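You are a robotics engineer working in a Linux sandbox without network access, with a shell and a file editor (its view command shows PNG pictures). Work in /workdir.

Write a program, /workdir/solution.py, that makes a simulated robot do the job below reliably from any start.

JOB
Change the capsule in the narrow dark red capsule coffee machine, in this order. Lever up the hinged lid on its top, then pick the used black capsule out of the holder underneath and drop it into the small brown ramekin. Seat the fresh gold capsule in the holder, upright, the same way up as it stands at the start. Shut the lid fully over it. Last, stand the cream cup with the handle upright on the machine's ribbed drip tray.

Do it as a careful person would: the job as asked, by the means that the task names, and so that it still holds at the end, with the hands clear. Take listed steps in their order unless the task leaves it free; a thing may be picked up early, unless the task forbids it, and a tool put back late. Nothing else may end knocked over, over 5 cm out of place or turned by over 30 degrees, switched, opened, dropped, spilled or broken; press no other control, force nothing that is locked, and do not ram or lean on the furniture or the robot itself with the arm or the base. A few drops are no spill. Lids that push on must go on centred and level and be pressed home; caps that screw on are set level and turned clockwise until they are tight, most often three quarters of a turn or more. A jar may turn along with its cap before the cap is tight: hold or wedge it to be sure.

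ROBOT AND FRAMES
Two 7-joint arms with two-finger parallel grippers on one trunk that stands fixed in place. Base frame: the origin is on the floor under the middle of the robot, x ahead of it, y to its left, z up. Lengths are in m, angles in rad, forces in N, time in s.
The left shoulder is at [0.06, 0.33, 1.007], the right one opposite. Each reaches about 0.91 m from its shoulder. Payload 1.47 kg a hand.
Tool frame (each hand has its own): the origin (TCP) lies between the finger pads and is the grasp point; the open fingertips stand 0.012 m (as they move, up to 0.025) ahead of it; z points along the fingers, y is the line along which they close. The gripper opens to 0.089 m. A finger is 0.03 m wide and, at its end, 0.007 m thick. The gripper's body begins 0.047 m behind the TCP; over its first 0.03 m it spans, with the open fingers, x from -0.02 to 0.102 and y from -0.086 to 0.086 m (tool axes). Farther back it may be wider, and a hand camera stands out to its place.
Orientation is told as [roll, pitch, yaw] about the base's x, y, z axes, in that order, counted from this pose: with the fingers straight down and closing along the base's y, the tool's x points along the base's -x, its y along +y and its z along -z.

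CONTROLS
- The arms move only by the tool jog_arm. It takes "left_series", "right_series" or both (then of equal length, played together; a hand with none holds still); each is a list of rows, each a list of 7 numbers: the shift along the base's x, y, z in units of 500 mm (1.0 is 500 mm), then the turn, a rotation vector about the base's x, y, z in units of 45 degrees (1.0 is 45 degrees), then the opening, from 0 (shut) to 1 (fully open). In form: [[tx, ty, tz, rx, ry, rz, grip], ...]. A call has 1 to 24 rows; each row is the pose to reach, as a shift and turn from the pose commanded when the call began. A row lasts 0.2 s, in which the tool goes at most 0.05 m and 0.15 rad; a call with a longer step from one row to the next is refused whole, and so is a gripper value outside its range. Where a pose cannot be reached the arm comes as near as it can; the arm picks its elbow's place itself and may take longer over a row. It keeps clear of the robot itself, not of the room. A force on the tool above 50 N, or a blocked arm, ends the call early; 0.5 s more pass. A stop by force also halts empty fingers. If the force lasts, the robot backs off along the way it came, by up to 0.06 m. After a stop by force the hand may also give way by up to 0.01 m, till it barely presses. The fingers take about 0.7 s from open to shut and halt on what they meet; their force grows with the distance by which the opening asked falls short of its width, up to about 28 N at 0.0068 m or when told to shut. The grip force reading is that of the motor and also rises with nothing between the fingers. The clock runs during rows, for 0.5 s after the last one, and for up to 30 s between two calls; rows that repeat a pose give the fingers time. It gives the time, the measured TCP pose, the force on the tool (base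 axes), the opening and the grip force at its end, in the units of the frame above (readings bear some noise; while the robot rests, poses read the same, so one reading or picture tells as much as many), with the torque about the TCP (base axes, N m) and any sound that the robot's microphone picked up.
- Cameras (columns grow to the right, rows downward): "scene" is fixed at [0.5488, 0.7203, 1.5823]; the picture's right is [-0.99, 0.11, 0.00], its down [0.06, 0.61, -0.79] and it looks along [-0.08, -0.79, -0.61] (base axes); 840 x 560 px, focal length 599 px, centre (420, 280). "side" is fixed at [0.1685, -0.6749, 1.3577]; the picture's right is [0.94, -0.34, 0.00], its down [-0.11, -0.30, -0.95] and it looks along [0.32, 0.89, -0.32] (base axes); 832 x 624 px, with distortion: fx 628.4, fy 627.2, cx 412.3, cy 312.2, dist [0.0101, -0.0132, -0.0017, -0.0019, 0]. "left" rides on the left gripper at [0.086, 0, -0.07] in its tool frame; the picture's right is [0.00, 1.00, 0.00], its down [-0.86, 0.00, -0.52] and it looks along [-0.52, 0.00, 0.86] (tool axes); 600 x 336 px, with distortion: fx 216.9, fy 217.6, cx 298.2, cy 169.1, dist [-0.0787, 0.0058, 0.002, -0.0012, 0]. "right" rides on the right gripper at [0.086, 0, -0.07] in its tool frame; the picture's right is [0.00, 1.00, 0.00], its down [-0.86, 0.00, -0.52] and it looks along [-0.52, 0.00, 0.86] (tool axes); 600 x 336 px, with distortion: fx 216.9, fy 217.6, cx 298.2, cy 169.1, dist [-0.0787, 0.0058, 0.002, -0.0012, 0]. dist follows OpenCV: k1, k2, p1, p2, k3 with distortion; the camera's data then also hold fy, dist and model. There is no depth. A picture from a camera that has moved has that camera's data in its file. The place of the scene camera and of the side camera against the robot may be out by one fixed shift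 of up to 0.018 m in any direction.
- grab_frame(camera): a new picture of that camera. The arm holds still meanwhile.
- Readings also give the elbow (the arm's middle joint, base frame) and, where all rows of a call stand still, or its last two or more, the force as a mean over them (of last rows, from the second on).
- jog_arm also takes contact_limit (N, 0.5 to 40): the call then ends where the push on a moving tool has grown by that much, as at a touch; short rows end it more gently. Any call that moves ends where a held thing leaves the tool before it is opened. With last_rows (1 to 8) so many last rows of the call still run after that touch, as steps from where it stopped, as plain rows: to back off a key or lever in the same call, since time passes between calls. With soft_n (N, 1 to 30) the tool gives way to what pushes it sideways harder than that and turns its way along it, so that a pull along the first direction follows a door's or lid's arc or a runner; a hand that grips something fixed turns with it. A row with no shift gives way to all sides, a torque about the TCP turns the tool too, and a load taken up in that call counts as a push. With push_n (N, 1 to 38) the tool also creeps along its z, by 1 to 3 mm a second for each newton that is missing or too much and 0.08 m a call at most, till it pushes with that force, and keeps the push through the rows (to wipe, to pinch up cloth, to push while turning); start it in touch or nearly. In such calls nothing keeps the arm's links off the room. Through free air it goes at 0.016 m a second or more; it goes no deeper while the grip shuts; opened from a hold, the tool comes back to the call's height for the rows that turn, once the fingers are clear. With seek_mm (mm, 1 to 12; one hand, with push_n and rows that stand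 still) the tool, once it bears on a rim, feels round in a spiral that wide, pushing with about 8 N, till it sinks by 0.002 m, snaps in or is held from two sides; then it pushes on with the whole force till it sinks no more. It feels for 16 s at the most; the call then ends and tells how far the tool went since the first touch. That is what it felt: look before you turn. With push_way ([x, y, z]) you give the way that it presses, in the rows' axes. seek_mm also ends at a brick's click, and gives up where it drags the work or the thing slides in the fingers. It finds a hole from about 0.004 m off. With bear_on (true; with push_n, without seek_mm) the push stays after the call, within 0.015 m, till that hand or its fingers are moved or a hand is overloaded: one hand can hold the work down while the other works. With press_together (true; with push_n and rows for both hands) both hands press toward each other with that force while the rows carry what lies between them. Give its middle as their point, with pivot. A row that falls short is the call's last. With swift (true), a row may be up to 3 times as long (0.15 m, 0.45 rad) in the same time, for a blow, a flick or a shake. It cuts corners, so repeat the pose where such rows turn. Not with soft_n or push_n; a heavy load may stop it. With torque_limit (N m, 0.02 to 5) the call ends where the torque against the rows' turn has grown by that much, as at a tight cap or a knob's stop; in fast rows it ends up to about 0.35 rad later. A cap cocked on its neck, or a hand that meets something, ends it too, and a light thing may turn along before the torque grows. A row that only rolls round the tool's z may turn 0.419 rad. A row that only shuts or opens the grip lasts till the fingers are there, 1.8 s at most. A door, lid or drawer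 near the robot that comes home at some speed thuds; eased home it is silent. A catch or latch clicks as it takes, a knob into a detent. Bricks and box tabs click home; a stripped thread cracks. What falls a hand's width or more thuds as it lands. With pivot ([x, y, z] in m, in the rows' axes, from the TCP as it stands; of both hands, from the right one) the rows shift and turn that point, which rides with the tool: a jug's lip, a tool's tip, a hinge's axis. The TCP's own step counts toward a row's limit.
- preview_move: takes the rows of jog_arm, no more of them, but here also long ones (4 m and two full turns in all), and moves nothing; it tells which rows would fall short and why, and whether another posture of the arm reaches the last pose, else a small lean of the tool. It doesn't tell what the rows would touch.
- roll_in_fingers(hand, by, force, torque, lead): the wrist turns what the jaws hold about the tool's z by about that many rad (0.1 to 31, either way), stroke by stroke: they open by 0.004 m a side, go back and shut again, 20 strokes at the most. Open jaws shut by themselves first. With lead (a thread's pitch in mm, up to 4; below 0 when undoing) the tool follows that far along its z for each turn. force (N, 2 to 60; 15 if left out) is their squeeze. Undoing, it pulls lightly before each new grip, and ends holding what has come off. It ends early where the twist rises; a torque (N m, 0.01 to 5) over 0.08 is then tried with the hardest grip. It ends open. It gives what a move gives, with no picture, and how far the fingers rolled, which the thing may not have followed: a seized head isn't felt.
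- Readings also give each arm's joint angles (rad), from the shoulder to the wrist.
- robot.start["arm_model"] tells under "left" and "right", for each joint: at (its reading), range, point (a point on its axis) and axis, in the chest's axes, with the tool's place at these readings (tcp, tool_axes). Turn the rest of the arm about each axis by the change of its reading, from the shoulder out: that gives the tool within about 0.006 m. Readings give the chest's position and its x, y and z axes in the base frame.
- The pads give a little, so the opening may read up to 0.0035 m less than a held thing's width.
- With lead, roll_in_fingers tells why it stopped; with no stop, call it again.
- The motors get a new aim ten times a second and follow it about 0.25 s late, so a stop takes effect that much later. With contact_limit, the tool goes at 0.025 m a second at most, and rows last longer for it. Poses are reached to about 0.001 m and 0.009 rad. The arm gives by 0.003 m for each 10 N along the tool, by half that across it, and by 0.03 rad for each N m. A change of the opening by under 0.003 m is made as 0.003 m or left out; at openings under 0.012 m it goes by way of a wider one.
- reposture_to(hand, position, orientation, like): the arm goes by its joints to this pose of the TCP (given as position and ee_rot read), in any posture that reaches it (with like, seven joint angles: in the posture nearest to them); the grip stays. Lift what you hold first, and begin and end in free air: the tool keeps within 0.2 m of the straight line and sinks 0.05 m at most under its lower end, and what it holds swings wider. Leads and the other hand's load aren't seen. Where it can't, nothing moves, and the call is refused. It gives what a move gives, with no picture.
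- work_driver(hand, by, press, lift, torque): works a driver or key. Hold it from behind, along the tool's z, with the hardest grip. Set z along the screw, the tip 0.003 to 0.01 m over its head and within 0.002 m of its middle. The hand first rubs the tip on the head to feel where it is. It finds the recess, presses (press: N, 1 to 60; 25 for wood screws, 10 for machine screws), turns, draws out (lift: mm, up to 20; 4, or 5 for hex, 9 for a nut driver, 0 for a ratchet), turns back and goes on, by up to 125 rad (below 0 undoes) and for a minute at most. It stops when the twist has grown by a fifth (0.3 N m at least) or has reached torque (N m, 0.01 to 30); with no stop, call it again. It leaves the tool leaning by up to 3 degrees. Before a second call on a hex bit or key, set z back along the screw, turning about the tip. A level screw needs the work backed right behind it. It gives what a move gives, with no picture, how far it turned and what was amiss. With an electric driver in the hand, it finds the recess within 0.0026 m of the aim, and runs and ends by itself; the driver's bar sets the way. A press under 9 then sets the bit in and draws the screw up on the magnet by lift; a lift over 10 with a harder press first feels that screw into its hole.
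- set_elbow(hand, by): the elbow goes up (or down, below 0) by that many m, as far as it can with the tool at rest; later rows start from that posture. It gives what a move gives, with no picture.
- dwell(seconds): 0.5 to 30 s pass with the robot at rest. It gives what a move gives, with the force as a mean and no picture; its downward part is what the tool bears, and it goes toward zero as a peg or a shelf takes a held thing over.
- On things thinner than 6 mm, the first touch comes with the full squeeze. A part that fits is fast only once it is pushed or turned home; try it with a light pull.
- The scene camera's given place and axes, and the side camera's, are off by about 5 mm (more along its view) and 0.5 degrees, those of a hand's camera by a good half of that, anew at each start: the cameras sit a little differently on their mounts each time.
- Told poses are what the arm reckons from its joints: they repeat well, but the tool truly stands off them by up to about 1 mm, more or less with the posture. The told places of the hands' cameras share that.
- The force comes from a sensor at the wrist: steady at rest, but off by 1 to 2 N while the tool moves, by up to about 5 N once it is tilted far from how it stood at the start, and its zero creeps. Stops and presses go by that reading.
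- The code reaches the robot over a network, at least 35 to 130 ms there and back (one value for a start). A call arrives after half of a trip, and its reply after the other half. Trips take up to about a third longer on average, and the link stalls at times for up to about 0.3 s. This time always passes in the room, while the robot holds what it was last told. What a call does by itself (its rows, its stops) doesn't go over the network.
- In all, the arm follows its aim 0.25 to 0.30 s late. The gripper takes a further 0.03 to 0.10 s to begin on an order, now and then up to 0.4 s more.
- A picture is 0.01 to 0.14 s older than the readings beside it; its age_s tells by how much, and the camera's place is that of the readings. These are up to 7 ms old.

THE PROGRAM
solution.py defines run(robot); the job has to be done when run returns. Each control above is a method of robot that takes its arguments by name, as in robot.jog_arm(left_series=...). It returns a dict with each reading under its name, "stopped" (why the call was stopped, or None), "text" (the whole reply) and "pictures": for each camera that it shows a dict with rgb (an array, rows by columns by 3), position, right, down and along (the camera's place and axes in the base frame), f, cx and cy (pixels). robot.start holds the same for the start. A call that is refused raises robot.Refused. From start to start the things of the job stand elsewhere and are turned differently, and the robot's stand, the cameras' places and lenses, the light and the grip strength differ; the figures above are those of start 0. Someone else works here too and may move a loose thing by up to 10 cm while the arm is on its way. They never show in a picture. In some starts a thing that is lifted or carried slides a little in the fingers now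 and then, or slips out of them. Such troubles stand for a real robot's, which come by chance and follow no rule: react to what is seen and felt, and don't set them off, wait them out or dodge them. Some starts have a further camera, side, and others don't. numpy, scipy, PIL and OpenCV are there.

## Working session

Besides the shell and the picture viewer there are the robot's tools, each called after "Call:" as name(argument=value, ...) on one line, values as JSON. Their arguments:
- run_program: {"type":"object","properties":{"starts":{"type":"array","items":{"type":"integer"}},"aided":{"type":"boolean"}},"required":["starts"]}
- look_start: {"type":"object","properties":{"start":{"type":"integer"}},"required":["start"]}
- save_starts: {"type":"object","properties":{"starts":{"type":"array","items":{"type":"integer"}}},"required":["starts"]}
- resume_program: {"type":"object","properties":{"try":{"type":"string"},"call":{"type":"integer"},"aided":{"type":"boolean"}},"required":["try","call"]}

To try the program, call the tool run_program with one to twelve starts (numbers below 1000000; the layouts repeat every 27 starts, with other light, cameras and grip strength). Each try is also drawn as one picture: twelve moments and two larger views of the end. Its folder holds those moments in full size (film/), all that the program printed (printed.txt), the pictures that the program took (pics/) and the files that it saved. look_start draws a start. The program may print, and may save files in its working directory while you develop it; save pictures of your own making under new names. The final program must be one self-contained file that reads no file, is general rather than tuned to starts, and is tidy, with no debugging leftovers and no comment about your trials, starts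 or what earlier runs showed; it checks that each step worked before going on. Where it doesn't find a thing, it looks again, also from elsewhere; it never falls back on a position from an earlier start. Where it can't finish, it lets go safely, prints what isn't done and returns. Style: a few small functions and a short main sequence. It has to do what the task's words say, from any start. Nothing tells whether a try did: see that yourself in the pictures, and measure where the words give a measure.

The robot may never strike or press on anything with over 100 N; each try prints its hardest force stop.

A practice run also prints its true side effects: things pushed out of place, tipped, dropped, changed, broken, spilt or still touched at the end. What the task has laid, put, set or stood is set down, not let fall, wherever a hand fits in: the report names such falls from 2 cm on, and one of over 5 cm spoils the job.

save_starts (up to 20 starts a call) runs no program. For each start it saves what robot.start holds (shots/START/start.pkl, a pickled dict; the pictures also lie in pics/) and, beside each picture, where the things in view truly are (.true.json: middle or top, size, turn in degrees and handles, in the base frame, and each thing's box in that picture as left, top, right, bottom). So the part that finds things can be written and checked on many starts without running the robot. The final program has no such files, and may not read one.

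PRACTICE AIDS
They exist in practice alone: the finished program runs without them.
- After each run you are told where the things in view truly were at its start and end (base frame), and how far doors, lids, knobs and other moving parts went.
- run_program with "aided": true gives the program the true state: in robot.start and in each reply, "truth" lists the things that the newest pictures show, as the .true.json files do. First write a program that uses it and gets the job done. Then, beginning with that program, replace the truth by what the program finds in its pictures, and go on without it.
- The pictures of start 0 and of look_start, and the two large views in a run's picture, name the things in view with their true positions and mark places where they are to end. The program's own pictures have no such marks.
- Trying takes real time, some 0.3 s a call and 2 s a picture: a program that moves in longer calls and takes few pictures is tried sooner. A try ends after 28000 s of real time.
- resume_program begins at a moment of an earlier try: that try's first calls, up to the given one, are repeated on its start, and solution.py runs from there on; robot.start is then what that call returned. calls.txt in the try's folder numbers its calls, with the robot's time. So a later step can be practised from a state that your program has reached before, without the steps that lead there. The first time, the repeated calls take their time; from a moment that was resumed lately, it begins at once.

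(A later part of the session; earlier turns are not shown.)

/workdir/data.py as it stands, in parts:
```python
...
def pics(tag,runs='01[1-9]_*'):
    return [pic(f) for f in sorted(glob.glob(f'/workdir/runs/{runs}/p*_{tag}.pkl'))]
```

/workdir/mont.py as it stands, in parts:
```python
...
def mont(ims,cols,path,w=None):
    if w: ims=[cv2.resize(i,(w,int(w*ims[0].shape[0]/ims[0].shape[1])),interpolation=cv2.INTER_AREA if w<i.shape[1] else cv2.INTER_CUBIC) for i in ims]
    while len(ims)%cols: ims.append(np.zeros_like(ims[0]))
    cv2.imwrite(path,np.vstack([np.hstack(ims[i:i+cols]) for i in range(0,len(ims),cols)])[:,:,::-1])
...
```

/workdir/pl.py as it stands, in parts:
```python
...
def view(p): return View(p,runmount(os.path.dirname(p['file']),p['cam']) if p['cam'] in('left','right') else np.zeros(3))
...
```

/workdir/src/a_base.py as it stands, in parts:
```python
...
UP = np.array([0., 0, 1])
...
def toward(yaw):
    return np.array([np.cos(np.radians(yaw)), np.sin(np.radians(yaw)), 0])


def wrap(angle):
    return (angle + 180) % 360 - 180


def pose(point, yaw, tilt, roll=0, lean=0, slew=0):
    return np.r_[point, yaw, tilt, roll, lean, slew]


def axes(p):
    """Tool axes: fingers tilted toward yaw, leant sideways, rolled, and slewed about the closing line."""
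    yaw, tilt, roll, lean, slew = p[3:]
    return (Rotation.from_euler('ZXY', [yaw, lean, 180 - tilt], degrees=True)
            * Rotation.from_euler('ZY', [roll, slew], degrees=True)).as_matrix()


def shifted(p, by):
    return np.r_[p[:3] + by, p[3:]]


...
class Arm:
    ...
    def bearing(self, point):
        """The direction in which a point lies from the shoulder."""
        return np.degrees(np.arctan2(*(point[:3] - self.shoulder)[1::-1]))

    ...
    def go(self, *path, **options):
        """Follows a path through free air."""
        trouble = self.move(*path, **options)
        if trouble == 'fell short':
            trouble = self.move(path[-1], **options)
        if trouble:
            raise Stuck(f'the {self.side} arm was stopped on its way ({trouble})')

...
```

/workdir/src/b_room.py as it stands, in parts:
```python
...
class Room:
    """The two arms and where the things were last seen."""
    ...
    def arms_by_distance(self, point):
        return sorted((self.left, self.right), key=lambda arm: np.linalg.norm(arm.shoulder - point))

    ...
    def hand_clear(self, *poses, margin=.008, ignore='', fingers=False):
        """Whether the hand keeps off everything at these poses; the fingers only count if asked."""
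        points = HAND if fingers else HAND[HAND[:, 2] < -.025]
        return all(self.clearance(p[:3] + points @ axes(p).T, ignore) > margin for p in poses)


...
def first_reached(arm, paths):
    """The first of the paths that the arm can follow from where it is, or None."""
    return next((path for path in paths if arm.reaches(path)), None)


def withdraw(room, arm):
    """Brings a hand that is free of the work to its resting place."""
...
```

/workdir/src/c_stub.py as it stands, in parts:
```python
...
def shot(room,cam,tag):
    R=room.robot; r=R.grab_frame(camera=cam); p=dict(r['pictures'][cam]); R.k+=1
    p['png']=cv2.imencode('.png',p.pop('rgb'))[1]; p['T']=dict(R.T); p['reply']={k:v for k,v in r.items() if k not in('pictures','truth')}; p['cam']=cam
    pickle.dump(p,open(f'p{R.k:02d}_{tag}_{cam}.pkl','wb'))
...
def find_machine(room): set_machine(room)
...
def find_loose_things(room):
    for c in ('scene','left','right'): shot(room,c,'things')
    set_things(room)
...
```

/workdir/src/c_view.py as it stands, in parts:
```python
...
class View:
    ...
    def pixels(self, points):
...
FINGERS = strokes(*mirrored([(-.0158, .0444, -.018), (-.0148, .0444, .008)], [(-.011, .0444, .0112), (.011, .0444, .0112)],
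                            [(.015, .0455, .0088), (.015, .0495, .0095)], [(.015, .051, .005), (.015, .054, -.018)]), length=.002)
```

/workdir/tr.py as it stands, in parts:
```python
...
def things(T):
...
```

View /workdir/v/a.png

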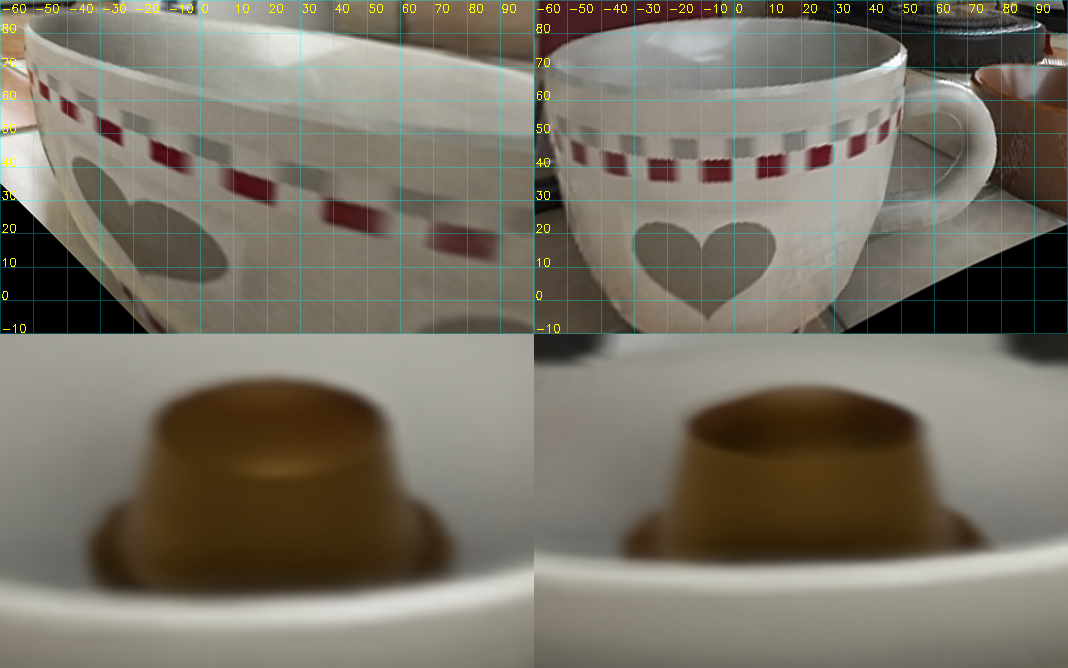

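```bash
cd /workdir
cat > /tmp/col.py <<'E'
CAMERA=np.array([.086,0,-.07])
def look_pose(point,yaw,slant,distance):
    p=pose(point,yaw,slant-19)
    return shifted(p,distance*(np.cos(np.radians(slant))*UP-np.sin(np.radians(slant))*toward(yaw))-axes(p)@CAMERA)
def look_at(room,arm,point,distance,slants,turns,tag):
    ps=[look_pose(point,arm.bearing(point)+arm.sign*t,s,distance) for s in slants for t in turns]
    path=first_reached(arm,([p] for p in ps if room.hand_clear(p,margin=.02,fingers=True)))
    if path is None: print('none',tag); return
    print(tag,round(wrap(path[0][3]-arm.bearing(point))*arm.sign),path[0][4]+19,end='; ')
    arm.go(*path); shot(room,arm.side,tag)
def run(robot):
    room=Room(robot); find_machine(room)
    for arm in(room.left,room.right): arm.go(arm.rest)
    find_loose_things(room)
    arm=room.arms_by_distance(room.origin)[0]; t=robot.T['gold']
    look_at(room,arm,np.array(t['centre']),.18,(10,25,40),(15,45,75),'goldv_open'); withdraw(room,arm)
    arm=room.arms_by_distance(room.cup)[0]
    look_at(room,arm,room.cup+.06*UP,.22,(30,40),(15,45),'cupo_open')
    look_at(room,arm,room.cup+.06*UP,.22,(0,10,20),(15,45,75,105),'cupv_open')
    look_at(room,arm,room.cup+.06*UP,.22,(25,15),(105,90,75),'cups_open')
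E
cat src/a_base.py src/b_room.py src/c_stub.py /tmp/col.py src/z_dev.py > solution.py; python3 -m py_compile solution.py
```

```text
(no output)
```

Call:
run_program(starts=[1,2,6,9,10,11,14,16,17,18,20,21], aided=true)

```text
start 1: the program ran to its end; ended at 17 s after 20 calls; force stops 0; side effects: none; picture: runs/014_start1/film.png
truly, at the start (base frame, m): capsule machine lid middle [0.623, 0.09, 1.097], turned to -0.0 degrees (shut 0.0, open 80.0); ramekin middle [0.391, 0.012, 0.881], turned 68.0 degrees; coffee capsule middle [0.46, 0.235, 0.877], turned 180.0 degrees; capsule holder top [0.635, 0.09, 1.065], turned -90.0 degrees; breakfast cup middle [0.479, -0.139, 0.898], turned -61.0 degrees; capsule machine drip tray top [0.622, 0.09, 0.88], turned -90.0 degrees
truly, at the end (base frame, m): capsule machine lid middle [0.623, 0.09, 1.097], turned to -0.0 degrees (shut 0.0, open 80.0); ramekin middle [0.391, 0.012, 0.881], turned 68.0 degrees; coffee capsule middle [0.46, 0.235, 0.877], turned 180.0 degrees; capsule holder top [0.635, 0.09, 1.065], turned -90.0 degrees; breakfast cup middle [0.479, -0.139, 0.898], turned -61.0 degrees; capsule machine drip tray top [0.622, 0.09, 0.88], turned -90.0 degrees; coffee jug middle [0.672, -0.23, 0.966], turned -180.0 degrees; capsule machine power switch middle [0.68, 0.05, 1.0], turned to 0.0 degrees (shut 0.0, open 50.0); coffee machine switch middle [0.615, -0.288, 0.878], turned to -7.0 degrees (shut -7.0, open 7.0); coffee machine lid middle [0.738, -0.23, 1.166], turned to -0.0 degrees (shut 0.0, open 100.0); coffee machine middle [0.732, -0.23, 1.007], turned -90.0 degrees; long coffee button middle [0.76, 0.054, 1.091], slid to -0.0 (shut 0.0, open 0.003); capsule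 coffee machine middle [0.723, 0.09, 0.972], turned -90.0 degrees; espresso button middle [0.76, 0.126, 1.091], slid to -0.0 (shut 0.0, open 0.003); blender lid middle [0.72, 0.39, 1.222], turned -90.0 degrees; capsule dish middle [0.5, 0.24, 0.871], turned 180.0 degrees
truly, parts that move: capsule machine lid turns from 0 (shut) to 80 (open) degrees: -0 at the start, -0 to -0 on the way, -0 at the end; blender speed dial turns from 0 (shut) to 120 (open) degrees: 0 at the start, 0 to 0 on the way, 0 at the end; coffee machine lid turns from 0 (shut) to 100 (open) degrees: -0 at the start, -0 to -0 on the way, -0 at the end; capsule machine power switch turns from 0 (shut) to 50 (open) degrees: 0 at the start, 0 to 0 on the way, 0 at the end; blender drive turns from 0 (shut) to 180 (open) degrees: 0 at the start, 0 to 0 on the way, 0 at the end; espresso button slides from 0 (shut) to 3 (open) mm: -0 at the start, -0 to -0 on the way, -0 at the end; napkin drawer slides from 0 (shut) to 328 (open) mm: 0 at the start, 0 to 0 on the way, 0 at the end; long coffee button slides from 0 (shut) to 3 (open) mm: -0 at the start, -0 to -0 on the way, -0 at the end
goldv_open 15 10.0; cupo_open 15 30.0; cupv_open 105 0.0; cups_open 105 25.0; calls 20 previews 5 real 31

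start 2: the program ran to its end; ended at 21 s after 20 calls; force stops 0; side effects: none; picture: runs/014_start2/film.png
truly, at the start (base frame, m): capsule machine lid middle [0.673, 0.04, 1.097], turned to -0.0 degrees (shut 0.0, open 80.0); ramekin middle [0.438, -0.052, 0.881], turned 154.0 degrees; coffee capsule middle [0.51, 0.185, 0.877], turned 180.0 degrees; capsule holder top [0.685, 0.04, 1.065], turned -90.0 degrees; breakfast cup middle [0.532, -0.369, 0.898], turned 112.0 degrees; capsule machine drip tray top [0.672, 0.04, 0.88], turned -90.0 degrees
truly, at the end (base frame, m): capsule machine lid middle [0.673, 0.04, 1.097], turned to -0.0 degrees (shut 0.0, open 80.0); ramekin middle [0.438, -0.052, 0.881], turned 154.0 degrees; coffee capsule middle [0.51, 0.185, 0.877], turned 180.0 degrees; breakfast cup middle [0.532, -0.369, 0.898], turned 112.0 degrees; capsule machine drip tray top [0.672, 0.04, 0.88], turned -90.0 degrees; coffee machine switch middle [0.665, -0.338, 0.878], turned to -7.0 degrees (shut -7.0, open 7.0); coffee jug middle [0.722, -0.28, 0.966], turned -180.0 degrees; coffee machine lid middle [0.788, -0.28, 1.166], turned to -0.0 degrees (shut 0.0, open 100.0); coffee machine middle [0.782, -0.28, 1.007], turned -90.0 degrees; kettle lid middle [0.77, -0.586, 1.075], turned to -0.0 degrees (shut 0.0, open 82.0); kettle switch middle [0.673, -0.638, 0.898], turned to 0.0 degrees (shut 0.0, open 14.0); kettle middle [0.77, -0.614, 0.974], turned -90.0 degrees; kettle base middle [0.77, -0.582, 0.871], turned -90.0 degrees; tea towel drawer middle [0.573, -0.564, 0.68], slid to -0.0 (shut 0.0, open 0.328); blender lid middle [0.77, 0.34, 1.222], turned -90.0 degrees
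truly, parts that move: capsule machine lid turns from 0 (shut) to 80 (open) degrees: -0 at the start, -0 to -0 on the way, -0 at the end; blender speed dial turns from 0 (shut) to 120 (open) degrees: 0 at the start, 0 to 0 on the way, 0 at the end; capsule machine power switch turns from 0 (shut) to 50 (open) degrees: 0 at the start, 0 to 0 on the way, 0 at the end; blender drive turns from 0 (shut) to 180 (open) degrees: 0 at the start, 0 to 0 on the way, 0 at the end; espresso button slides from 0 (shut) to 3 (open) mm: -0 at the start, -0 to -0 on the way, -0 at the end; napkin drawer slides from 0 (shut) to 328 (open) mm: 0 at the start, 0 to 0 on the way, 0 at the end; long coffee button slides from 0 (shut) to 3 (open) mm: -0 at the start, -0 to -0 on the way, -0 at the end; coffee machine switch turns from -7 (shut) to 7 (open) degrees: -7 at the start, -7 to -7 on the way, -7 at the end
goldv_open 15 10.0; cupo_open 15 30.0; cupv_open 75 0.0; cups_open 105 25.0; calls 20 previews 5 real 40

start 6: the program ran to its end; ended at 17 s after 20 calls; force stops 0; side effects: none; picture: runs/014_start6/film.png
truly, at the start (base frame, m): capsule machine lid middle [0.673, 0.14, 1.097], turned to -0.0 degrees (shut 0.0, open 80.0); ramekin middle [0.471, 0.103, 0.881], turned 83.0 degrees; coffee capsule middle [0.51, 0.285, 0.877], turned 180.0 degrees; capsule holder top [0.685, 0.14, 1.065], turned -90.0 degrees; breakfast cup middle [0.459, -0.231, 0.898], turned -25.0 degrees; capsule machine drip tray top [0.672, 0.14, 0.88], turned -90.0 degrees
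truly, at the end (base frame, m): capsule machine lid middle [0.673, 0.14, 1.097], turned to -0.0 degrees (shut 0.0, open 80.0); ramekin middle [0.471, 0.103, 0.881], turned 83.0 degrees; coffee capsule middle [0.51, 0.285, 0.877], turned 180.0 degrees; breakfast cup middle [0.459, -0.231, 0.898], turned -25.0 degrees; capsule machine drip tray top [0.672, 0.14, 0.88], turned -90.0 degrees; coffee machine switch middle [0.665, -0.238, 0.878], turned to -7.0 degrees (shut -7.0, open 7.0); coffee jug middle [0.722, -0.18, 0.966], turned -180.0 degrees; coffee machine lid middle [0.788, -0.18, 1.166], turned to -0.0 degrees (shut 0.0, open 100.0); coffee machine middle [0.782, -0.18, 1.007], turned -90.0 degrees; kettle lid middle [0.77, -0.486, 1.075], turned to -0.0 degrees (shut 0.0, open 82.0); kettle switch middle [0.673, -0.538, 0.898], turned to 0.0 degrees (shut 0.0, open 14.0); capsule dish middle [0.55, 0.29, 0.871], turned 180.0 degrees; kettle middle [0.77, -0.514, 0.974], turned -90.0 degrees
truly, parts that move: capsule machine lid turns from 0 (shut) to 80 (open) degrees: -0 at the start, -0 to -0 on the way, -0 at the end; blender speed dial turns from 0 (shut) to 120 (open) degrees: 0 at the start, 0 to 0 on the way, 0 at the end; capsule machine power switch turns from 0 (shut) to 50 (open) degrees: 0 at the start, 0 to 0 on the way, 0 at the end; blender drive turns from 0 (shut) to 180 (open) degrees: 0 at the start, 0 to 0 on the way, 0 at the end; espresso button slides from 0 (shut) to 3 (open) mm: -0 at the start, -0 to -0 on the way, -0 at the end; napkin drawer slides from 0 (shut) to 328 (open) mm: 0 at the start, 0 to 0 on the way, 0 at the end; coffee machine switch turns from -7 (shut) to 7 (open) degrees: -7 at the start, -7 to -7 on the way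, -7 at the end; coffee machine lid turns from 0 (shut) to 100 (open) degrees: -0 at the start, -0 to -0 on the way, -0 at the end
goldv_open 15 10.0; cupo_open 15 30.0; cupv_open 15 0.0; cups_open 105 25.0; calls 20 previews 5 real 36

start 9: the program ran to its end; ended at 20 s after 20 calls; force stops 0; side effects: none; picture: runs/014_start9/film.png
truly, at the start (base frame, m): capsule machine lid middle [0.673, 0.09, 1.097], turned to -0.0 degrees (shut 0.0, open 80.0); ramekin middle [0.438, 0.001, 0.881], turned -93.0 degrees; coffee capsule middle [0.51, 0.235, 0.877], turned 180.0 degrees; capsule holder top [0.685, 0.09, 1.065], turned -90.0 degrees; breakfast cup middle [0.531, -0.424, 0.898], turned 119.0 degrees; capsule machine drip tray top [0.672, 0.09, 0.88], turned -90.0 degrees
truly, at the end (base frame, m): capsule machine lid middle [0.673, 0.09, 1.097], turned to -0.0 degrees (shut 0.0, open 80.0); ramekin middle [0.438, 0.001, 0.881], turned -93.0 degrees; coffee capsule middle [0.51, 0.235, 0.877], turned 180.0 degrees; capsule holder top [0.685, 0.09, 1.065], turned -90.0 degrees; breakfast cup middle [0.531, -0.424, 0.898], turned 119.0 degrees; capsule machine drip tray top [0.672, 0.09, 0.88], turned -90.0 degrees; kettle lid middle [0.77, -0.536, 1.075], turned to -0.0 degrees (shut 0.0, open 82.0); kettle switch middle [0.673, -0.588, 0.898], turned to 0.0 degrees (shut 0.0, open 14.0); coffee machine switch middle [0.665, -0.288, 0.878], turned to -7.0 degrees (shut -7.0, open 7.0); kettle middle [0.77, -0.564, 0.974], turned -90.0 degrees; coffee jug middle [0.722, -0.23, 0.966], turned -180.0 degrees; kettle base middle [0.77, -0.532, 0.871], turned -90.0 degrees; coffee machine lid middle [0.788, -0.23, 1.166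], turned to -0.0 degrees (shut 0.0, open 100.0); coffee machine middle [0.782, -0.23, 1.007], turned -90.0 degrees; capsule dish middle [0.55, 0.24, 0.871], turned 180.0 degrees
truly, parts that move: capsule machine lid turns from 0 (shut) to 80 (open) degrees: -0 at the start, -0 to -0 on the way, -0 at the end; blender speed dial turns from 0 (shut) to 120 (open) degrees: 0 at the start, 0 to 0 on the way, 0 at the end; capsule machine power switch turns from 0 (shut) to 50 (open) degrees: 0 at the start, 0 to 0 on the way, 0 at the end; espresso button slides from 0 (shut) to 3 (open) mm: -0 at the start, -0 to -0 on the way, -0 at the end; napkin drawer slides from 0 (shut) to 328 (open) mm: 0 at the start, 0 to 0 on the way, 0 at the end; long coffee button slides from 0 (shut) to 3 (open) mm: -0 at the start, -0 to -0 on the way, -0 at the end; kettle lid turns from 0 (shut) to 82 (open) degrees: -0 at the start, -0 to -0 on the way, -0 at the end; kettle switch turns from 0 (shut) to 14 (open) degrees: 0 at the start, 0 to 0 on the way, 0 at the end
goldv_open 15 10.0; cupo_open 15 30.0; cupv_open 75 0.0; cups_open 90 25.0; calls 20 previews 5 real 40

start 10: the program ran to its end; ended at 17 s after 20 calls; force stops 0; side effects: none; picture: runs/014_start10/film.png
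truly, at the start (base frame, m): capsule machine lid middle [0.623, 0.09, 1.097], turned to -0.0 degrees (shut 0.0, open 80.0); ramekin middle [0.546, -0.072, 0.881], turned 120.0 degrees; coffee capsule middle [0.46, 0.235, 0.877], turned 180.0 degrees; capsule holder top [0.635, 0.09, 1.065], turned -90.0 degrees; breakfast cup middle [0.439, -0.37, 0.898], turned -134.0 degrees; capsule machine drip tray top [0.622, 0.09, 0.88], turned -90.0 degrees
truly, at the end (base frame, m): capsule machine lid middle [0.623, 0.09, 1.097], turned to -0.0 degrees (shut 0.0, open 80.0); ramekin middle [0.546, -0.072, 0.881], turned 120.0 degrees; coffee capsule middle [0.46, 0.235, 0.877], turned 180.0 degrees; capsule holder top [0.635, 0.09, 1.065], turned -90.0 degrees; breakfast cup middle [0.439, -0.37, 0.898], turned -134.0 degrees; capsule machine drip tray top [0.622, 0.09, 0.88], turned -90.0 degrees; coffee machine switch middle [0.615, -0.288, 0.878], turned to -7.0 degrees (shut -7.0, open 7.0); coffee jug middle [0.672, -0.23, 0.966], turned -180.0 degrees; kettle lid middle [0.72, -0.536, 1.075], turned to -0.0 degrees (shut 0.0, open 82.0); coffee machine lid middle [0.738, -0.23, 1.166], turned to -0.0 degrees (shut 0.0, open 100.0); kettle switch middle [0.623, -0.588, 0.898], turned to 0.0 degrees (shut 0.0, open 14.0); coffee machine middle [0.732, -0.23, 1.007], turned -90.0 degrees; kettle middle [0.72, -0.564, 0.974], turned -90.0 degrees; kettle base middle [0.72, -0.532, 0.871], turned -90.0 degrees; blender lid middle [0.72, 0.39, 1.222], turned -90.0 degrees; capsule dish middle [0.5, 0.24, 0.871], turned 180.0 degrees
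truly, parts that move: capsule machine lid turns from 0 (shut) to 80 (open) degrees: -0 at the start, -0 to -0 on the way, -0 at the end; blender speed dial turns from 0 (shut) to 120 (open) degrees: 0 at the start, 0 to 0 on the way, 0 at the end; coffee machine lid turns from 0 (shut) to 100 (open) degrees: -0 at the start, -0 to -0 on the way, -0 at the end; capsule machine power switch turns from 0 (shut) to 50 (open) degrees: 0 at the start, 0 to 0 on the way, 0 at the end; blender drive turns from 0 (shut) to 180 (open) degrees: 0 at the start, 0 to 0 on the way, 0 at the end; espresso button slides from 0 (shut) to 3 (open) mm: -0 at the start, -0 to -0 on the way, -0 at the end; napkin drawer slides from 0 (shut) to 328 (open) mm: 0 at the start, 0 to 0 on the way, 0 at the end; long coffee button slides from 0 (shut) to 3 (open) mm: -0 at the start, -0 to -0 on the way, -0 at the end
goldv_open 15 10.0; cupo_open 15 30.0; cupv_open 75 0.0; cups_open 105 25.0; calls 20 previews 5 real 35

start 11: the program ran to its end; ended at 18 s after 20 calls; force stops 0; side effects: none; picture: runs/014_start11/film.png
truly, at the start (base frame, m): capsule machine lid middle [0.623, 0.14, 1.097], turned to -0.0 degrees (shut 0.0, open 80.0); ramekin middle [0.413, 0.056, 0.881], turned -74.0 degrees; coffee capsule middle [0.46, 0.285, 0.877], turned 180.0 degrees; capsule holder top [0.635, 0.14, 1.065], turned -90.0 degrees; breakfast cup middle [0.472, -0.314, 0.898], turned -57.0 degrees; capsule machine drip tray top [0.622, 0.14, 0.88], turned -90.0 degrees
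truly, at the end (base frame, m): capsule machine lid middle [0.623, 0.14, 1.097], turned to -0.0 degrees (shut 0.0, open 80.0); ramekin middle [0.413, 0.056, 0.881], turned -74.0 degrees; coffee capsule middle [0.46, 0.285, 0.877], turned 180.0 degrees; capsule holder top [0.635, 0.14, 1.065], turned -90.0 degrees; breakfast cup middle [0.472, -0.314, 0.898], turned -57.0 degrees; capsule machine drip tray top [0.622, 0.14, 0.88], turned -90.0 degrees; coffee machine switch middle [0.615, -0.238, 0.878], turned to -7.0 degrees (shut -7.0, open 7.0); coffee jug middle [0.672, -0.18, 0.966], turned -180.0 degrees; coffee machine lid middle [0.738, -0.18, 1.166], turned to -0.0 degrees (shut 0.0, open 100.0); kettle lid middle [0.72, -0.486, 1.075], turned to -0.0 degrees (shut 0.0, open 82.0); coffee machine middle [0.732, -0.18, 1.007], turned -90.0 degrees; kettle switch middle [0.623, -0.538, 0.898], turned to 0.0 degrees (shut 0.0, open 14.0); kettle middle [0.72, -0.514, 0.974], turned -90.0 degrees; kettle base middle [0.72, -0.482, 0.871], turned -90.0 degrees; capsule dish middle [0.5, 0.29, 0.871], turned 180.0 degrees; blender lid middle [0.72, 0.44, 1.222], turned -90.0 degrees
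truly, parts that move: capsule machine lid turns from 0 (shut) to 80 (open) degrees: -0 at the start, -0 to -0 on the way, -0 at the end; coffee machine lid turns from 0 (shut) to 100 (open) degrees: -0 at the start, -0 to -0 on the way, -0 at the end; blender speed dial turns from 0 (shut) to 120 (open) degrees: 0 at the start, 0 to 0 on the way, 0 at the end; capsule machine power switch turns from 0 (shut) to 50 (open) degrees: 0 at the start, 0 to 0 on the way, 0 at the end; espresso button slides from 0 (shut) to 3 (open) mm: -0 at the start, -0 to -0 on the way, -0 at the end; napkin drawer slides from 0 (shut) to 328 (open) mm: 0 at the start, 0 to 0 on the way, 0 at the end; coffee machine switch turns from -7 (shut) to 7 (open) degrees: -7 at the start, -7 to -7 on the way, -7 at the end; kettle lid turns from 0 (shut) to 82 (open) degrees: -0 at the start, -0 to -0 on the way, -0 at the end
goldv_open 15 10.0; cupo_open 15 30.0; cupv_open 75 0.0; cups_open 105 25.0; calls 20 previews 5 real 33

start 14: the program ran to its end; ended at 16 s after 17 calls; force stops 0; side effects: none; picture: runs/014_start14/film.png
truly, at the start (base frame, m): capsule machine lid middle [0.673, 0.09, 1.097], turned to -0.0 degrees (shut 0.0, open 80.0); ramekin middle [0.494, 0.068, 0.881], turned -99.0 degrees; coffee capsule middle [0.51, 0.235, 0.877], turned 180.0 degrees; capsule holder top [0.685, 0.09, 1.065], turned -90.0 degrees; breakfast cup middle [0.549, -0.398, 0.898], turned -143.0 degrees; capsule machine drip tray top [0.672, 0.09, 0.88], turned -90.0 degrees
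truly, at the end (base frame, m): capsule machine lid middle [0.673, 0.09, 1.097], turned to -0.0 degrees (shut 0.0, open 80.0); ramekin middle [0.494, 0.068, 0.881], turned -99.0 degrees; coffee capsule middle [0.51, 0.235, 0.877], turned 180.0 degrees; breakfast cup middle [0.549, -0.398, 0.898], turned -143.0 degrees; capsule machine drip tray top [0.672, 0.09, 0.88], turned -90.0 degrees; kettle switch middle [0.673, -0.588, 0.898], turned to 0.0 degrees (shut 0.0, open 14.0); kettle lid middle [0.77, -0.536, 1.075], turned to -0.0 degrees (shut 0.0, open 82.0); coffee machine switch middle [0.665, -0.288, 0.878], turned to -7.0 degrees (shut -7.0, open 7.0); kettle middle [0.77, -0.564, 0.974], turned -90.0 degrees; coffee jug middle [0.722, -0.23, 0.966], turned -180.0 degrees; kettle base middle [0.77, -0.532, 0.871], turned -90.0 degrees; coffee machine lid middle [0.788, -0.23, 1.166], turned to -0.0 degrees (shut 0.0, open 100.0); coffee machine middle [0.782, -0.23, 1.007], turned -90.0 degrees; tea towel drawer middle [0.573, -0.514, 0.68], slid to -0.0 (shut 0.0, open 0.328); capsule dish middle [0.55, 0.24, 0.871], turned 180.0 degrees
truly, parts that move: capsule machine lid turns from 0 (shut) to 80 (open) degrees: -0 at the start, -0 to -0 on the way, -0 at the end; blender speed dial turns from 0 (shut) to 120 (open) degrees: 0 at the start, 0 to 0 on the way, 0 at the end; capsule machine power switch turns from 0 (shut) to 50 (open) degrees: 0 at the start, 0 to 0 on the way, 0 at the end; espresso button slides from 0 (shut) to 3 (open) mm: -0 at the start, -0 to -0 on the way, -0 at the end; napkin drawer slides from 0 (shut) to 328 (open) mm: 0 at the start, 0 to 0 on the way, 0 at the end; long coffee button slides from 0 (shut) to 3 (open) mm: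 -0 at the start, -0 to -0 on the way, -0 at the end; coffee machine switch turns from -7 (shut) to 7 (open) degrees: -7 at the start, -7 to -7 on the way, -7 at the end; kettle lid turns from 0 (shut) to 82 (open) degrees: -0 at the start, -0 to -0 on the way, -0 at the end
goldv_open 15 10.0; cupo_open 15 30.0; cupv_open 105 0.0; none cups_open
calls 17 previews 4 real 30

start 16: the program ran to its end; ended at 20 s after 20 calls; force stops 0; side effects: none; picture: runs/014_start16/film.png
truly, at the start (base frame, m): capsule machine lid middle [0.61, -0.412, 1.097], turned to -0.0 degrees (shut 0.0, open 80.0); ramekin middle [0.395, -0.421, 0.881], turned -108.0 degrees; coffee capsule middle [0.598, -0.194, 0.877], turned 135.0 degrees; capsule holder top [0.619, -0.421, 1.065], turned -135.0 degrees; breakfast cup middle [0.165, -0.546, 0.898], turned -58.0 degrees; capsule machine drip tray top [0.61, -0.412, 0.88], turned -135.0 degrees
truly, at the end (base frame, m): capsule machine lid middle [0.61, -0.412, 1.097], turned to -0.0 degrees (shut 0.0, open 80.0); ramekin middle [0.395, -0.421, 0.881], turned -108.0 degrees; coffee capsule middle [0.598, -0.194, 0.877], turned 135.0 degrees; capsule holder top [0.619, -0.421, 1.065], turned -135.0 degrees; breakfast cup middle [0.165, -0.546, 0.898], turned -58.0 degrees; capsule machine drip tray top [0.61, -0.412, 0.88], turned -135.0 degrees; coffee machine switch middle [0.337, -0.674, 0.878], turned to -7.0 degrees (shut -7.0, open 7.0); coffee jug middle [0.419, -0.673, 0.966], turned 135.0 degrees; coffee machine lid middle [0.465, -0.719, 1.166], turned to -0.0 degrees (shut 0.0, open 100.0); coffee machine middle [0.461, -0.716, 1.007], turned -135.0 degrees; kettle switch middle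 [0.131, -0.892, 0.898], turned to 0.0 degrees (shut 0.0, open 14.0); kettle lid middle [0.237, -0.923, 1.075], turned to -0.0 degrees (shut 0.0, open 82.0); kettle middle [0.217, -0.943, 0.974], turned -135.0 degrees; kettle base middle [0.239, -0.921, 0.871], turned -135.0 degrees; tea towel drawer middle [0.112, -0.768, 0.68], slid to -0.0 (shut 0.0, open 0.328)
truly, parts that move: capsule machine lid turns from 0 (shut) to 80 (open) degrees: -0 at the start, -0 to -0 on the way, -0 at the end; blender speed dial turns from 0 (shut) to 120 (open) degrees: 0 at the start, 0 to 0 on the way, 0 at the end; blender drive turns from 0 (shut) to 180 (open) degrees: 0 at the start, 0 to 0 on the way, 0 at the end; napkin drawer slides from 0 (shut) to 328 (open) mm: 0 at the start, 0 to 0 on the way, 0 at the end; espresso button slides from 0 (shut) to 3 (open) mm: -0 at the start, -0 to -0 on the way, -0 at the end; coffee machine switch turns from -7 (shut) to 7 (open) degrees: -7 at the start, -7 to -7 on the way, -7 at the end; coffee machine lid turns from 0 (shut) to 100 (open) degrees: -0 at the start, -0 to -0 on the way, -0 at the end; kettle switch turns from 0 (shut) to 14 (open) degrees: 0 at the start, 0 to 0 on the way, 0 at the end
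goldv_open 15 10.0; cupo_open 15 30.0; cupv_open 15 0.0; cups_open 105 25.0; calls 20 previews 5 real 40

start 17: the program ran to its end; ended at 22 s after 20 calls; force stops 0; side effects: none; picture: runs/014_start17/film.png
truly, at the start (base frame, m): capsule machine lid middle [0.673, 0.14, 1.097], turned to -0.0 degrees (shut 0.0, open 80.0); ramekin middle [0.455, 0.099, 0.881], turned 179.0 degrees; coffee capsule middle [0.51, 0.285, 0.877], turned 180.0 degrees; capsule holder top [0.685, 0.14, 1.065], turned -90.0 degrees; breakfast cup middle [0.48, -0.316, 0.898], turned -150.0 degrees; capsule machine drip tray top [0.672, 0.14, 0.88], turned -90.0 degrees
truly, at the end (base frame, m): capsule machine lid middle [0.673, 0.14, 1.097], turned to -0.0 degrees (shut 0.0, open 80.0); ramekin middle [0.455, 0.099, 0.881], turned 179.0 degrees; coffee capsule middle [0.51, 0.285, 0.877], turned 180.0 degrees; capsule holder top [0.685, 0.14, 1.065], turned -90.0 degrees; breakfast cup middle [0.48, -0.316, 0.898], turned -150.0 degrees; capsule machine drip tray top [0.672, 0.14, 0.88], turned -90.0 degrees; coffee machine switch middle [0.665, -0.238, 0.878], turned to -7.0 degrees (shut -7.0, open 7.0); coffee jug middle [0.722, -0.18, 0.966], turned -180.0 degrees; kettle lid middle [0.77, -0.486, 1.075], turned to -0.0 degrees (shut 0.0, open 82.0); kettle switch middle [0.673, -0.538, 0.898], turned to 0.0 degrees (shut 0.0, open 14.0); coffee machine lid middle [0.788, -0.18, 1.166], turned to -0.0 degrees (shut 0.0, open 100.0); coffee machine middle [0.782, -0.18, 1.007], turned -90.0 degrees; kettle middle [0.77, -0.514, 0.974], turned -90.0 degrees; kettle base middle [0.77, -0.482, 0.871], turned -90.0 degrees; capsule dish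 middle [0.55, 0.29, 0.871], turned 180.0 degrees
truly, parts that move: capsule machine lid turns from 0 (shut) to 80 (open) degrees: -0 at the start, -0 to -0 on the way, -0 at the end; blender speed dial turns from 0 (shut) to 120 (open) degrees: 0 at the start, 0 to 0 on the way, 0 at the end; capsule machine power switch turns from 0 (shut) to 50 (open) degrees: 0 at the start, 0 to 0 on the way, 0 at the end; blender drive turns from 0 (shut) to 180 (open) degrees: 0 at the start, 0 to 0 on the way, 0 at the end; espresso button slides from 0 (shut) to 3 (open) mm: -0 at the start, -0 to -0 on the way, -0 at the end; napkin drawer slides from 0 (shut) to 328 (open) mm: 0 at the start, 0 to 0 on the way, 0 at the end; coffee machine switch turns from -7 (shut) to 7 (open) degrees: -7 at the start, -7 to -7 on the way, -7 at the end; kettle lid turns from 0 (shut) to 82 (open) degrees: -0 at the start, -0 to -0 on the way, -0 at the end
goldv_open 15 10.0; cupo_open 15 30.0; cupv_open 75 0.0; cups_open 105 25.0; calls 20 previews 5 real 39

start 18: the program ran to its end; ended at 18 s after 20 calls; force stops 0; side effects: none; picture: runs/014_start18/film.png
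truly, at the start (base frame, m): capsule machine lid middle [0.673, 0.09, 1.097], turned to -0.0 degrees (shut 0.0, open 80.0); ramekin middle [0.532, -0.033, 0.881], turned -170.0 degrees; coffee capsule middle [0.51, 0.235, 0.877], turned 180.0 degrees; capsule holder top [0.685, 0.09, 1.065], turned -90.0 degrees; breakfast cup middle [0.498, -0.417, 0.898], turned 115.0 degrees; capsule machine drip tray top [0.672, 0.09, 0.88], turned -90.0 degrees
truly, at the end (base frame, m): capsule machine lid middle [0.673, 0.09, 1.097], turned to -0.0 degrees (shut 0.0, open 80.0); ramekin middle [0.532, -0.033, 0.881], turned -170.0 degrees; coffee capsule middle [0.51, 0.235, 0.877], turned 180.0 degrees; capsule holder top [0.685, 0.09, 1.065], turned -90.0 degrees; breakfast cup middle [0.498, -0.417, 0.898], turned 115.0 degrees; capsule machine drip tray top [0.672, 0.09, 0.88], turned -90.0 degrees; kettle switch middle [0.673, -0.588, 0.898], turned to 0.0 degrees (shut 0.0, open 14.0); coffee machine switch middle [0.665, -0.288, 0.878], turned to -7.0 degrees (shut -7.0, open 7.0); kettle lid middle [0.77, -0.536, 1.075], turned to -0.0 degrees (shut 0.0, open 82.0); kettle middle [0.77, -0.564, 0.974], turned -90.0 degrees; coffee jug middle [0.722, -0.23, 0.966], turned -180.0 degrees; kettle base middle [0.77, -0.532, 0.871], turned -90.0 degrees; coffee machine lid middle [0.788, -0.23, 1.166], turned to -0.0 degrees (shut 0.0, open 100.0); coffee machine middle [0.782, -0.23, 1.007], turned -90.0 degrees; capsule dish middle [0.55, 0.24, 0.871], turned 180.0 degrees
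truly, parts that move: capsule machine lid turns from 0 (shut) to 80 (open) degrees: -0 at the start, -0 to -0 on the way, -0 at the end; blender speed dial turns from 0 (shut) to 120 (open) degrees: 0 at the start, 0 to 0 on the way, 0 at the end; capsule machine power switch turns from 0 (shut) to 50 (open) degrees: 0 at the start, 0 to 0 on the way, 0 at the end; blender drive turns from 0 (shut) to 180 (open) degrees: 0 at the start, 0 to 0 on the way, 0 at the end; espresso button slides from 0 (shut) to 3 (open) mm: -0 at the start, -0 to -0 on the way, -0 at the end; napkin drawer slides from 0 (shut) to 328 (open) mm: 0 at the start, 0 to 0 on the way, 0 at the end; long coffee button slides from 0 (shut) to 3 (open) mm: -0 at the start, -0 to -0 on the way, -0 at the end; coffee machine switch turns from -7 (shut) to 7 (open) degrees: -7 at the start, -7 to -7 on the way, -7 at the end
goldv_open 15 10.0; cupo_open 15 30.0; cupv_open 75 0.0; cups_open 105 25.0; calls 20 previews 5 real 32

start 20: the program ran to its end; ended at 18 s after 20 calls; force stops 0; side effects: none; picture: runs/014_start20/film.png
truly, at the start (base frame, m): capsule machine lid middle [0.673, 0.14, 1.097], turned to -0.0 degrees (shut 0.0, open 80.0); ramekin middle [0.536, -0.028, 0.881], turned -130.0 degrees; coffee capsule middle [0.51, 0.285, 0.877], turned 180.0 degrees; capsule holder top [0.685, 0.14, 1.065], turned -90.0 degrees; breakfast cup middle [0.521, -0.192, 0.898], turned -66.0 degrees; capsule machine drip tray top [0.672, 0.14, 0.88], turned -90.0 degrees
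truly, at the end (base frame, m): capsule machine lid middle [0.673, 0.14, 1.097], turned to -0.0 degrees (shut 0.0, open 80.0); ramekin middle [0.536, -0.028, 0.881], turned -130.0 degrees; coffee capsule middle [0.51, 0.285, 0.877], turned 180.0 degrees; capsule holder top [0.685, 0.14, 1.065], turned -90.0 degrees; breakfast cup middle [0.521, -0.192, 0.898], turned -66.0 degrees; capsule machine drip tray top [0.672, 0.14, 0.88], turned -90.0 degrees; coffee jug middle [0.722, -0.18, 0.966], turned -180.0 degrees; coffee machine switch middle [0.665, -0.238, 0.878], turned to -7.0 degrees (shut -7.0, open 7.0); coffee machine lid middle [0.788, -0.18, 1.166], turned to -0.0 degrees (shut 0.0, open 100.0); coffee machine middle [0.782, -0.18, 1.007], turned -90.0 degrees; kettle lid middle [0.77, -0.486, 1.075], turned to -0.0 degrees (shut 0.0, open 82.0); long coffee button middle [0.81, 0.104, 1.091], slid to -0.0 (shut 0.0, open 0.003); candle drawer middle [0.573, -0.011, 0.68], slid to 0.0 (shut 0.0, open 0.328); capsule coffee machine middle [0.773, 0.14, 0.972], turned -90.0 degrees; kettle switch middle [0.673, -0.538, 0.898], turned to 0.0 degrees (shut 0.0, open 14.0); kettle middle [0.77, -0.514, 0.974], turned -90.0 degrees
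truly, parts that move: capsule machine lid turns from 0 (shut) to 80 (open) degrees: -0 at the start, -0 to -0 on the way, -0 at the end; blender speed dial turns from 0 (shut) to 120 (open) degrees: 0 at the start, 0 to 0 on the way, 0 at the end; capsule machine power switch turns from 0 (shut) to 50 (open) degrees: 0 at the start, 0 to 0 on the way, 0 at the end; blender drive turns from 0 (shut) to 180 (open) degrees: 0 at the start, 0 to 0 on the way, 0 at the end; espresso button slides from 0 (shut) to 3 (open) mm: -0 at the start, -0 to -0 on the way, -0 at the end; napkin drawer slides from 0 (shut) to 328 (open) mm: 0 at the start, 0 to 0 on the way, 0 at the end; coffee machine switch turns from -7 (shut) to 7 (open) degrees: -7 at the start, -7 to -7 on the way, -7 at the end; coffee machine lid turns from 0 (shut) to 100 (open) degrees: -0 at the start, -0 to -0 on the way, -0 at the end
goldv_open 15 10.0; cupo_open 15 30.0; cupv_open 105 0.0; cups_open 105 25.0; calls 20 previews 5 real 34

start 21: the program ran to its end; ended at 18 s after 20 calls; force stops 0; side effects: none; picture: runs/014_start21/film.png
truly, at the start (base frame, m): capsule machine lid middle [0.723, 0.09, 1.097], turned to -0.0 degrees (shut 0.0, open 80.0); ramekin middle [0.528, 0.018, 0.881], turned -81.0 degrees; coffee capsule middle [0.56, 0.235, 0.877], turned 180.0 degrees; capsule holder top [0.735, 0.09, 1.065], turned -90.0 degrees; breakfast cup middle [0.527, -0.323, 0.898], turned 156.0 degrees; capsule machine drip tray top [0.722, 0.09, 0.88], turned -90.0 degrees
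truly, at the end (base frame, m): capsule machine lid middle [0.723, 0.09, 1.097], turned to -0.0 degrees (shut 0.0, open 80.0); ramekin middle [0.528, 0.018, 0.881], turned -81.0 degrees; coffee capsule middle [0.56, 0.235, 0.877], turned 180.0 degrees; breakfast cup middle [0.527, -0.323, 0.898], turned 156.0 degrees; capsule machine drip tray top [0.722, 0.09, 0.88], turned -90.0 degrees; coffee machine switch middle [0.715, -0.288, 0.878], turned to -7.0 degrees (shut -7.0, open 7.0); coffee jug middle [0.772, -0.23, 0.966], turned -180.0 degrees; coffee machine lid middle [0.838, -0.23, 1.166], turned to -0.0 degrees (shut 0.0, open 100.0); coffee machine middle [0.832, -0.23, 1.007], turned -90.0 degrees; kettle lid middle [0.82, -0.536, 1.075], turned to -0.0 degrees (shut 0.0, open 82.0); kettle switch middle [0.723, -0.588, 0.898], turned to 0.0 degrees (shut 0.0, open 14.0); kettle middle [0.82, -0.564, 0.974], turned -90.0 degrees; kettle base middle [0.82, -0.532, 0.871], turned -90.0 degrees; tea towel drawer middle [0.623, -0.514, 0.68], slid to -0.0 (shut 0.0, open 0.328)
truly, parts that move: capsule machine lid turns from 0 (shut) to 80 (open) degrees: -0 at the start, -0 to -0 on the way, -0 at the end; blender speed dial turns from 0 (shut) to 120 (open) degrees: 0 at the start, 0 to 0 on the way, 0 at the end; espresso button slides from 0 (shut) to 3 (open) mm: -0 at the start, -0 to -0 on the way, -0 at the end; napkin drawer slides from 0 (shut) to 328 (open) mm: 0 at the start, 0 to 0 on the way, 0 at the end; long coffee button slides from 0 (shut) to 3 (open) mm: -0 at the start, -0 to -0 on the way, -0 at the end; coffee machine switch turns from -7 (shut) to 7 (open) degrees: -7 at the start, -7 to -7 on the way, -7 at the end; coffee machine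 lid turns from 0 (shut) to 100 (open) degrees: -0 at the start, -0 to -0 on the way, -0 at the end; kettle lid turns from 0 (shut) to 82 (open) degrees: -0 at the start, -0 to -0 on the way, -0 at the end
goldv_open 15 10.0; cupo_open 15 30.0; cupv_open 75 0.0; cups_open 105 25.0; calls 20 previews 5 real 36
```

```bash
cd /workdir
python3 - <<'E'
from t_c import *
ims=[]
for tag in('cupv_open_*','cups_open_*'):
  for p in pics(tag)[:12]:
    v=view(p); o=things(p['T']); r=.0007
    X,Y=np.meshgrid(np.arange(-.1,.1,r),np.arange(-.1,.1,r)); G=o['cup']+np.dstack([-Y,-X,0*X+.055])
    im=cv2.remap(p['rgb'],v.pixels(G),None,cv2.INTER_CUBIC); h=toward(o['handle'])*.097
    cv2.circle(im,(int((.1-h[1])/r),int((.1-h[0])/r)),3,(255,0,0),-1); ims.append(im)
mont(ims,6,'v/a.png',240)
E
```

```text
(no output)
```

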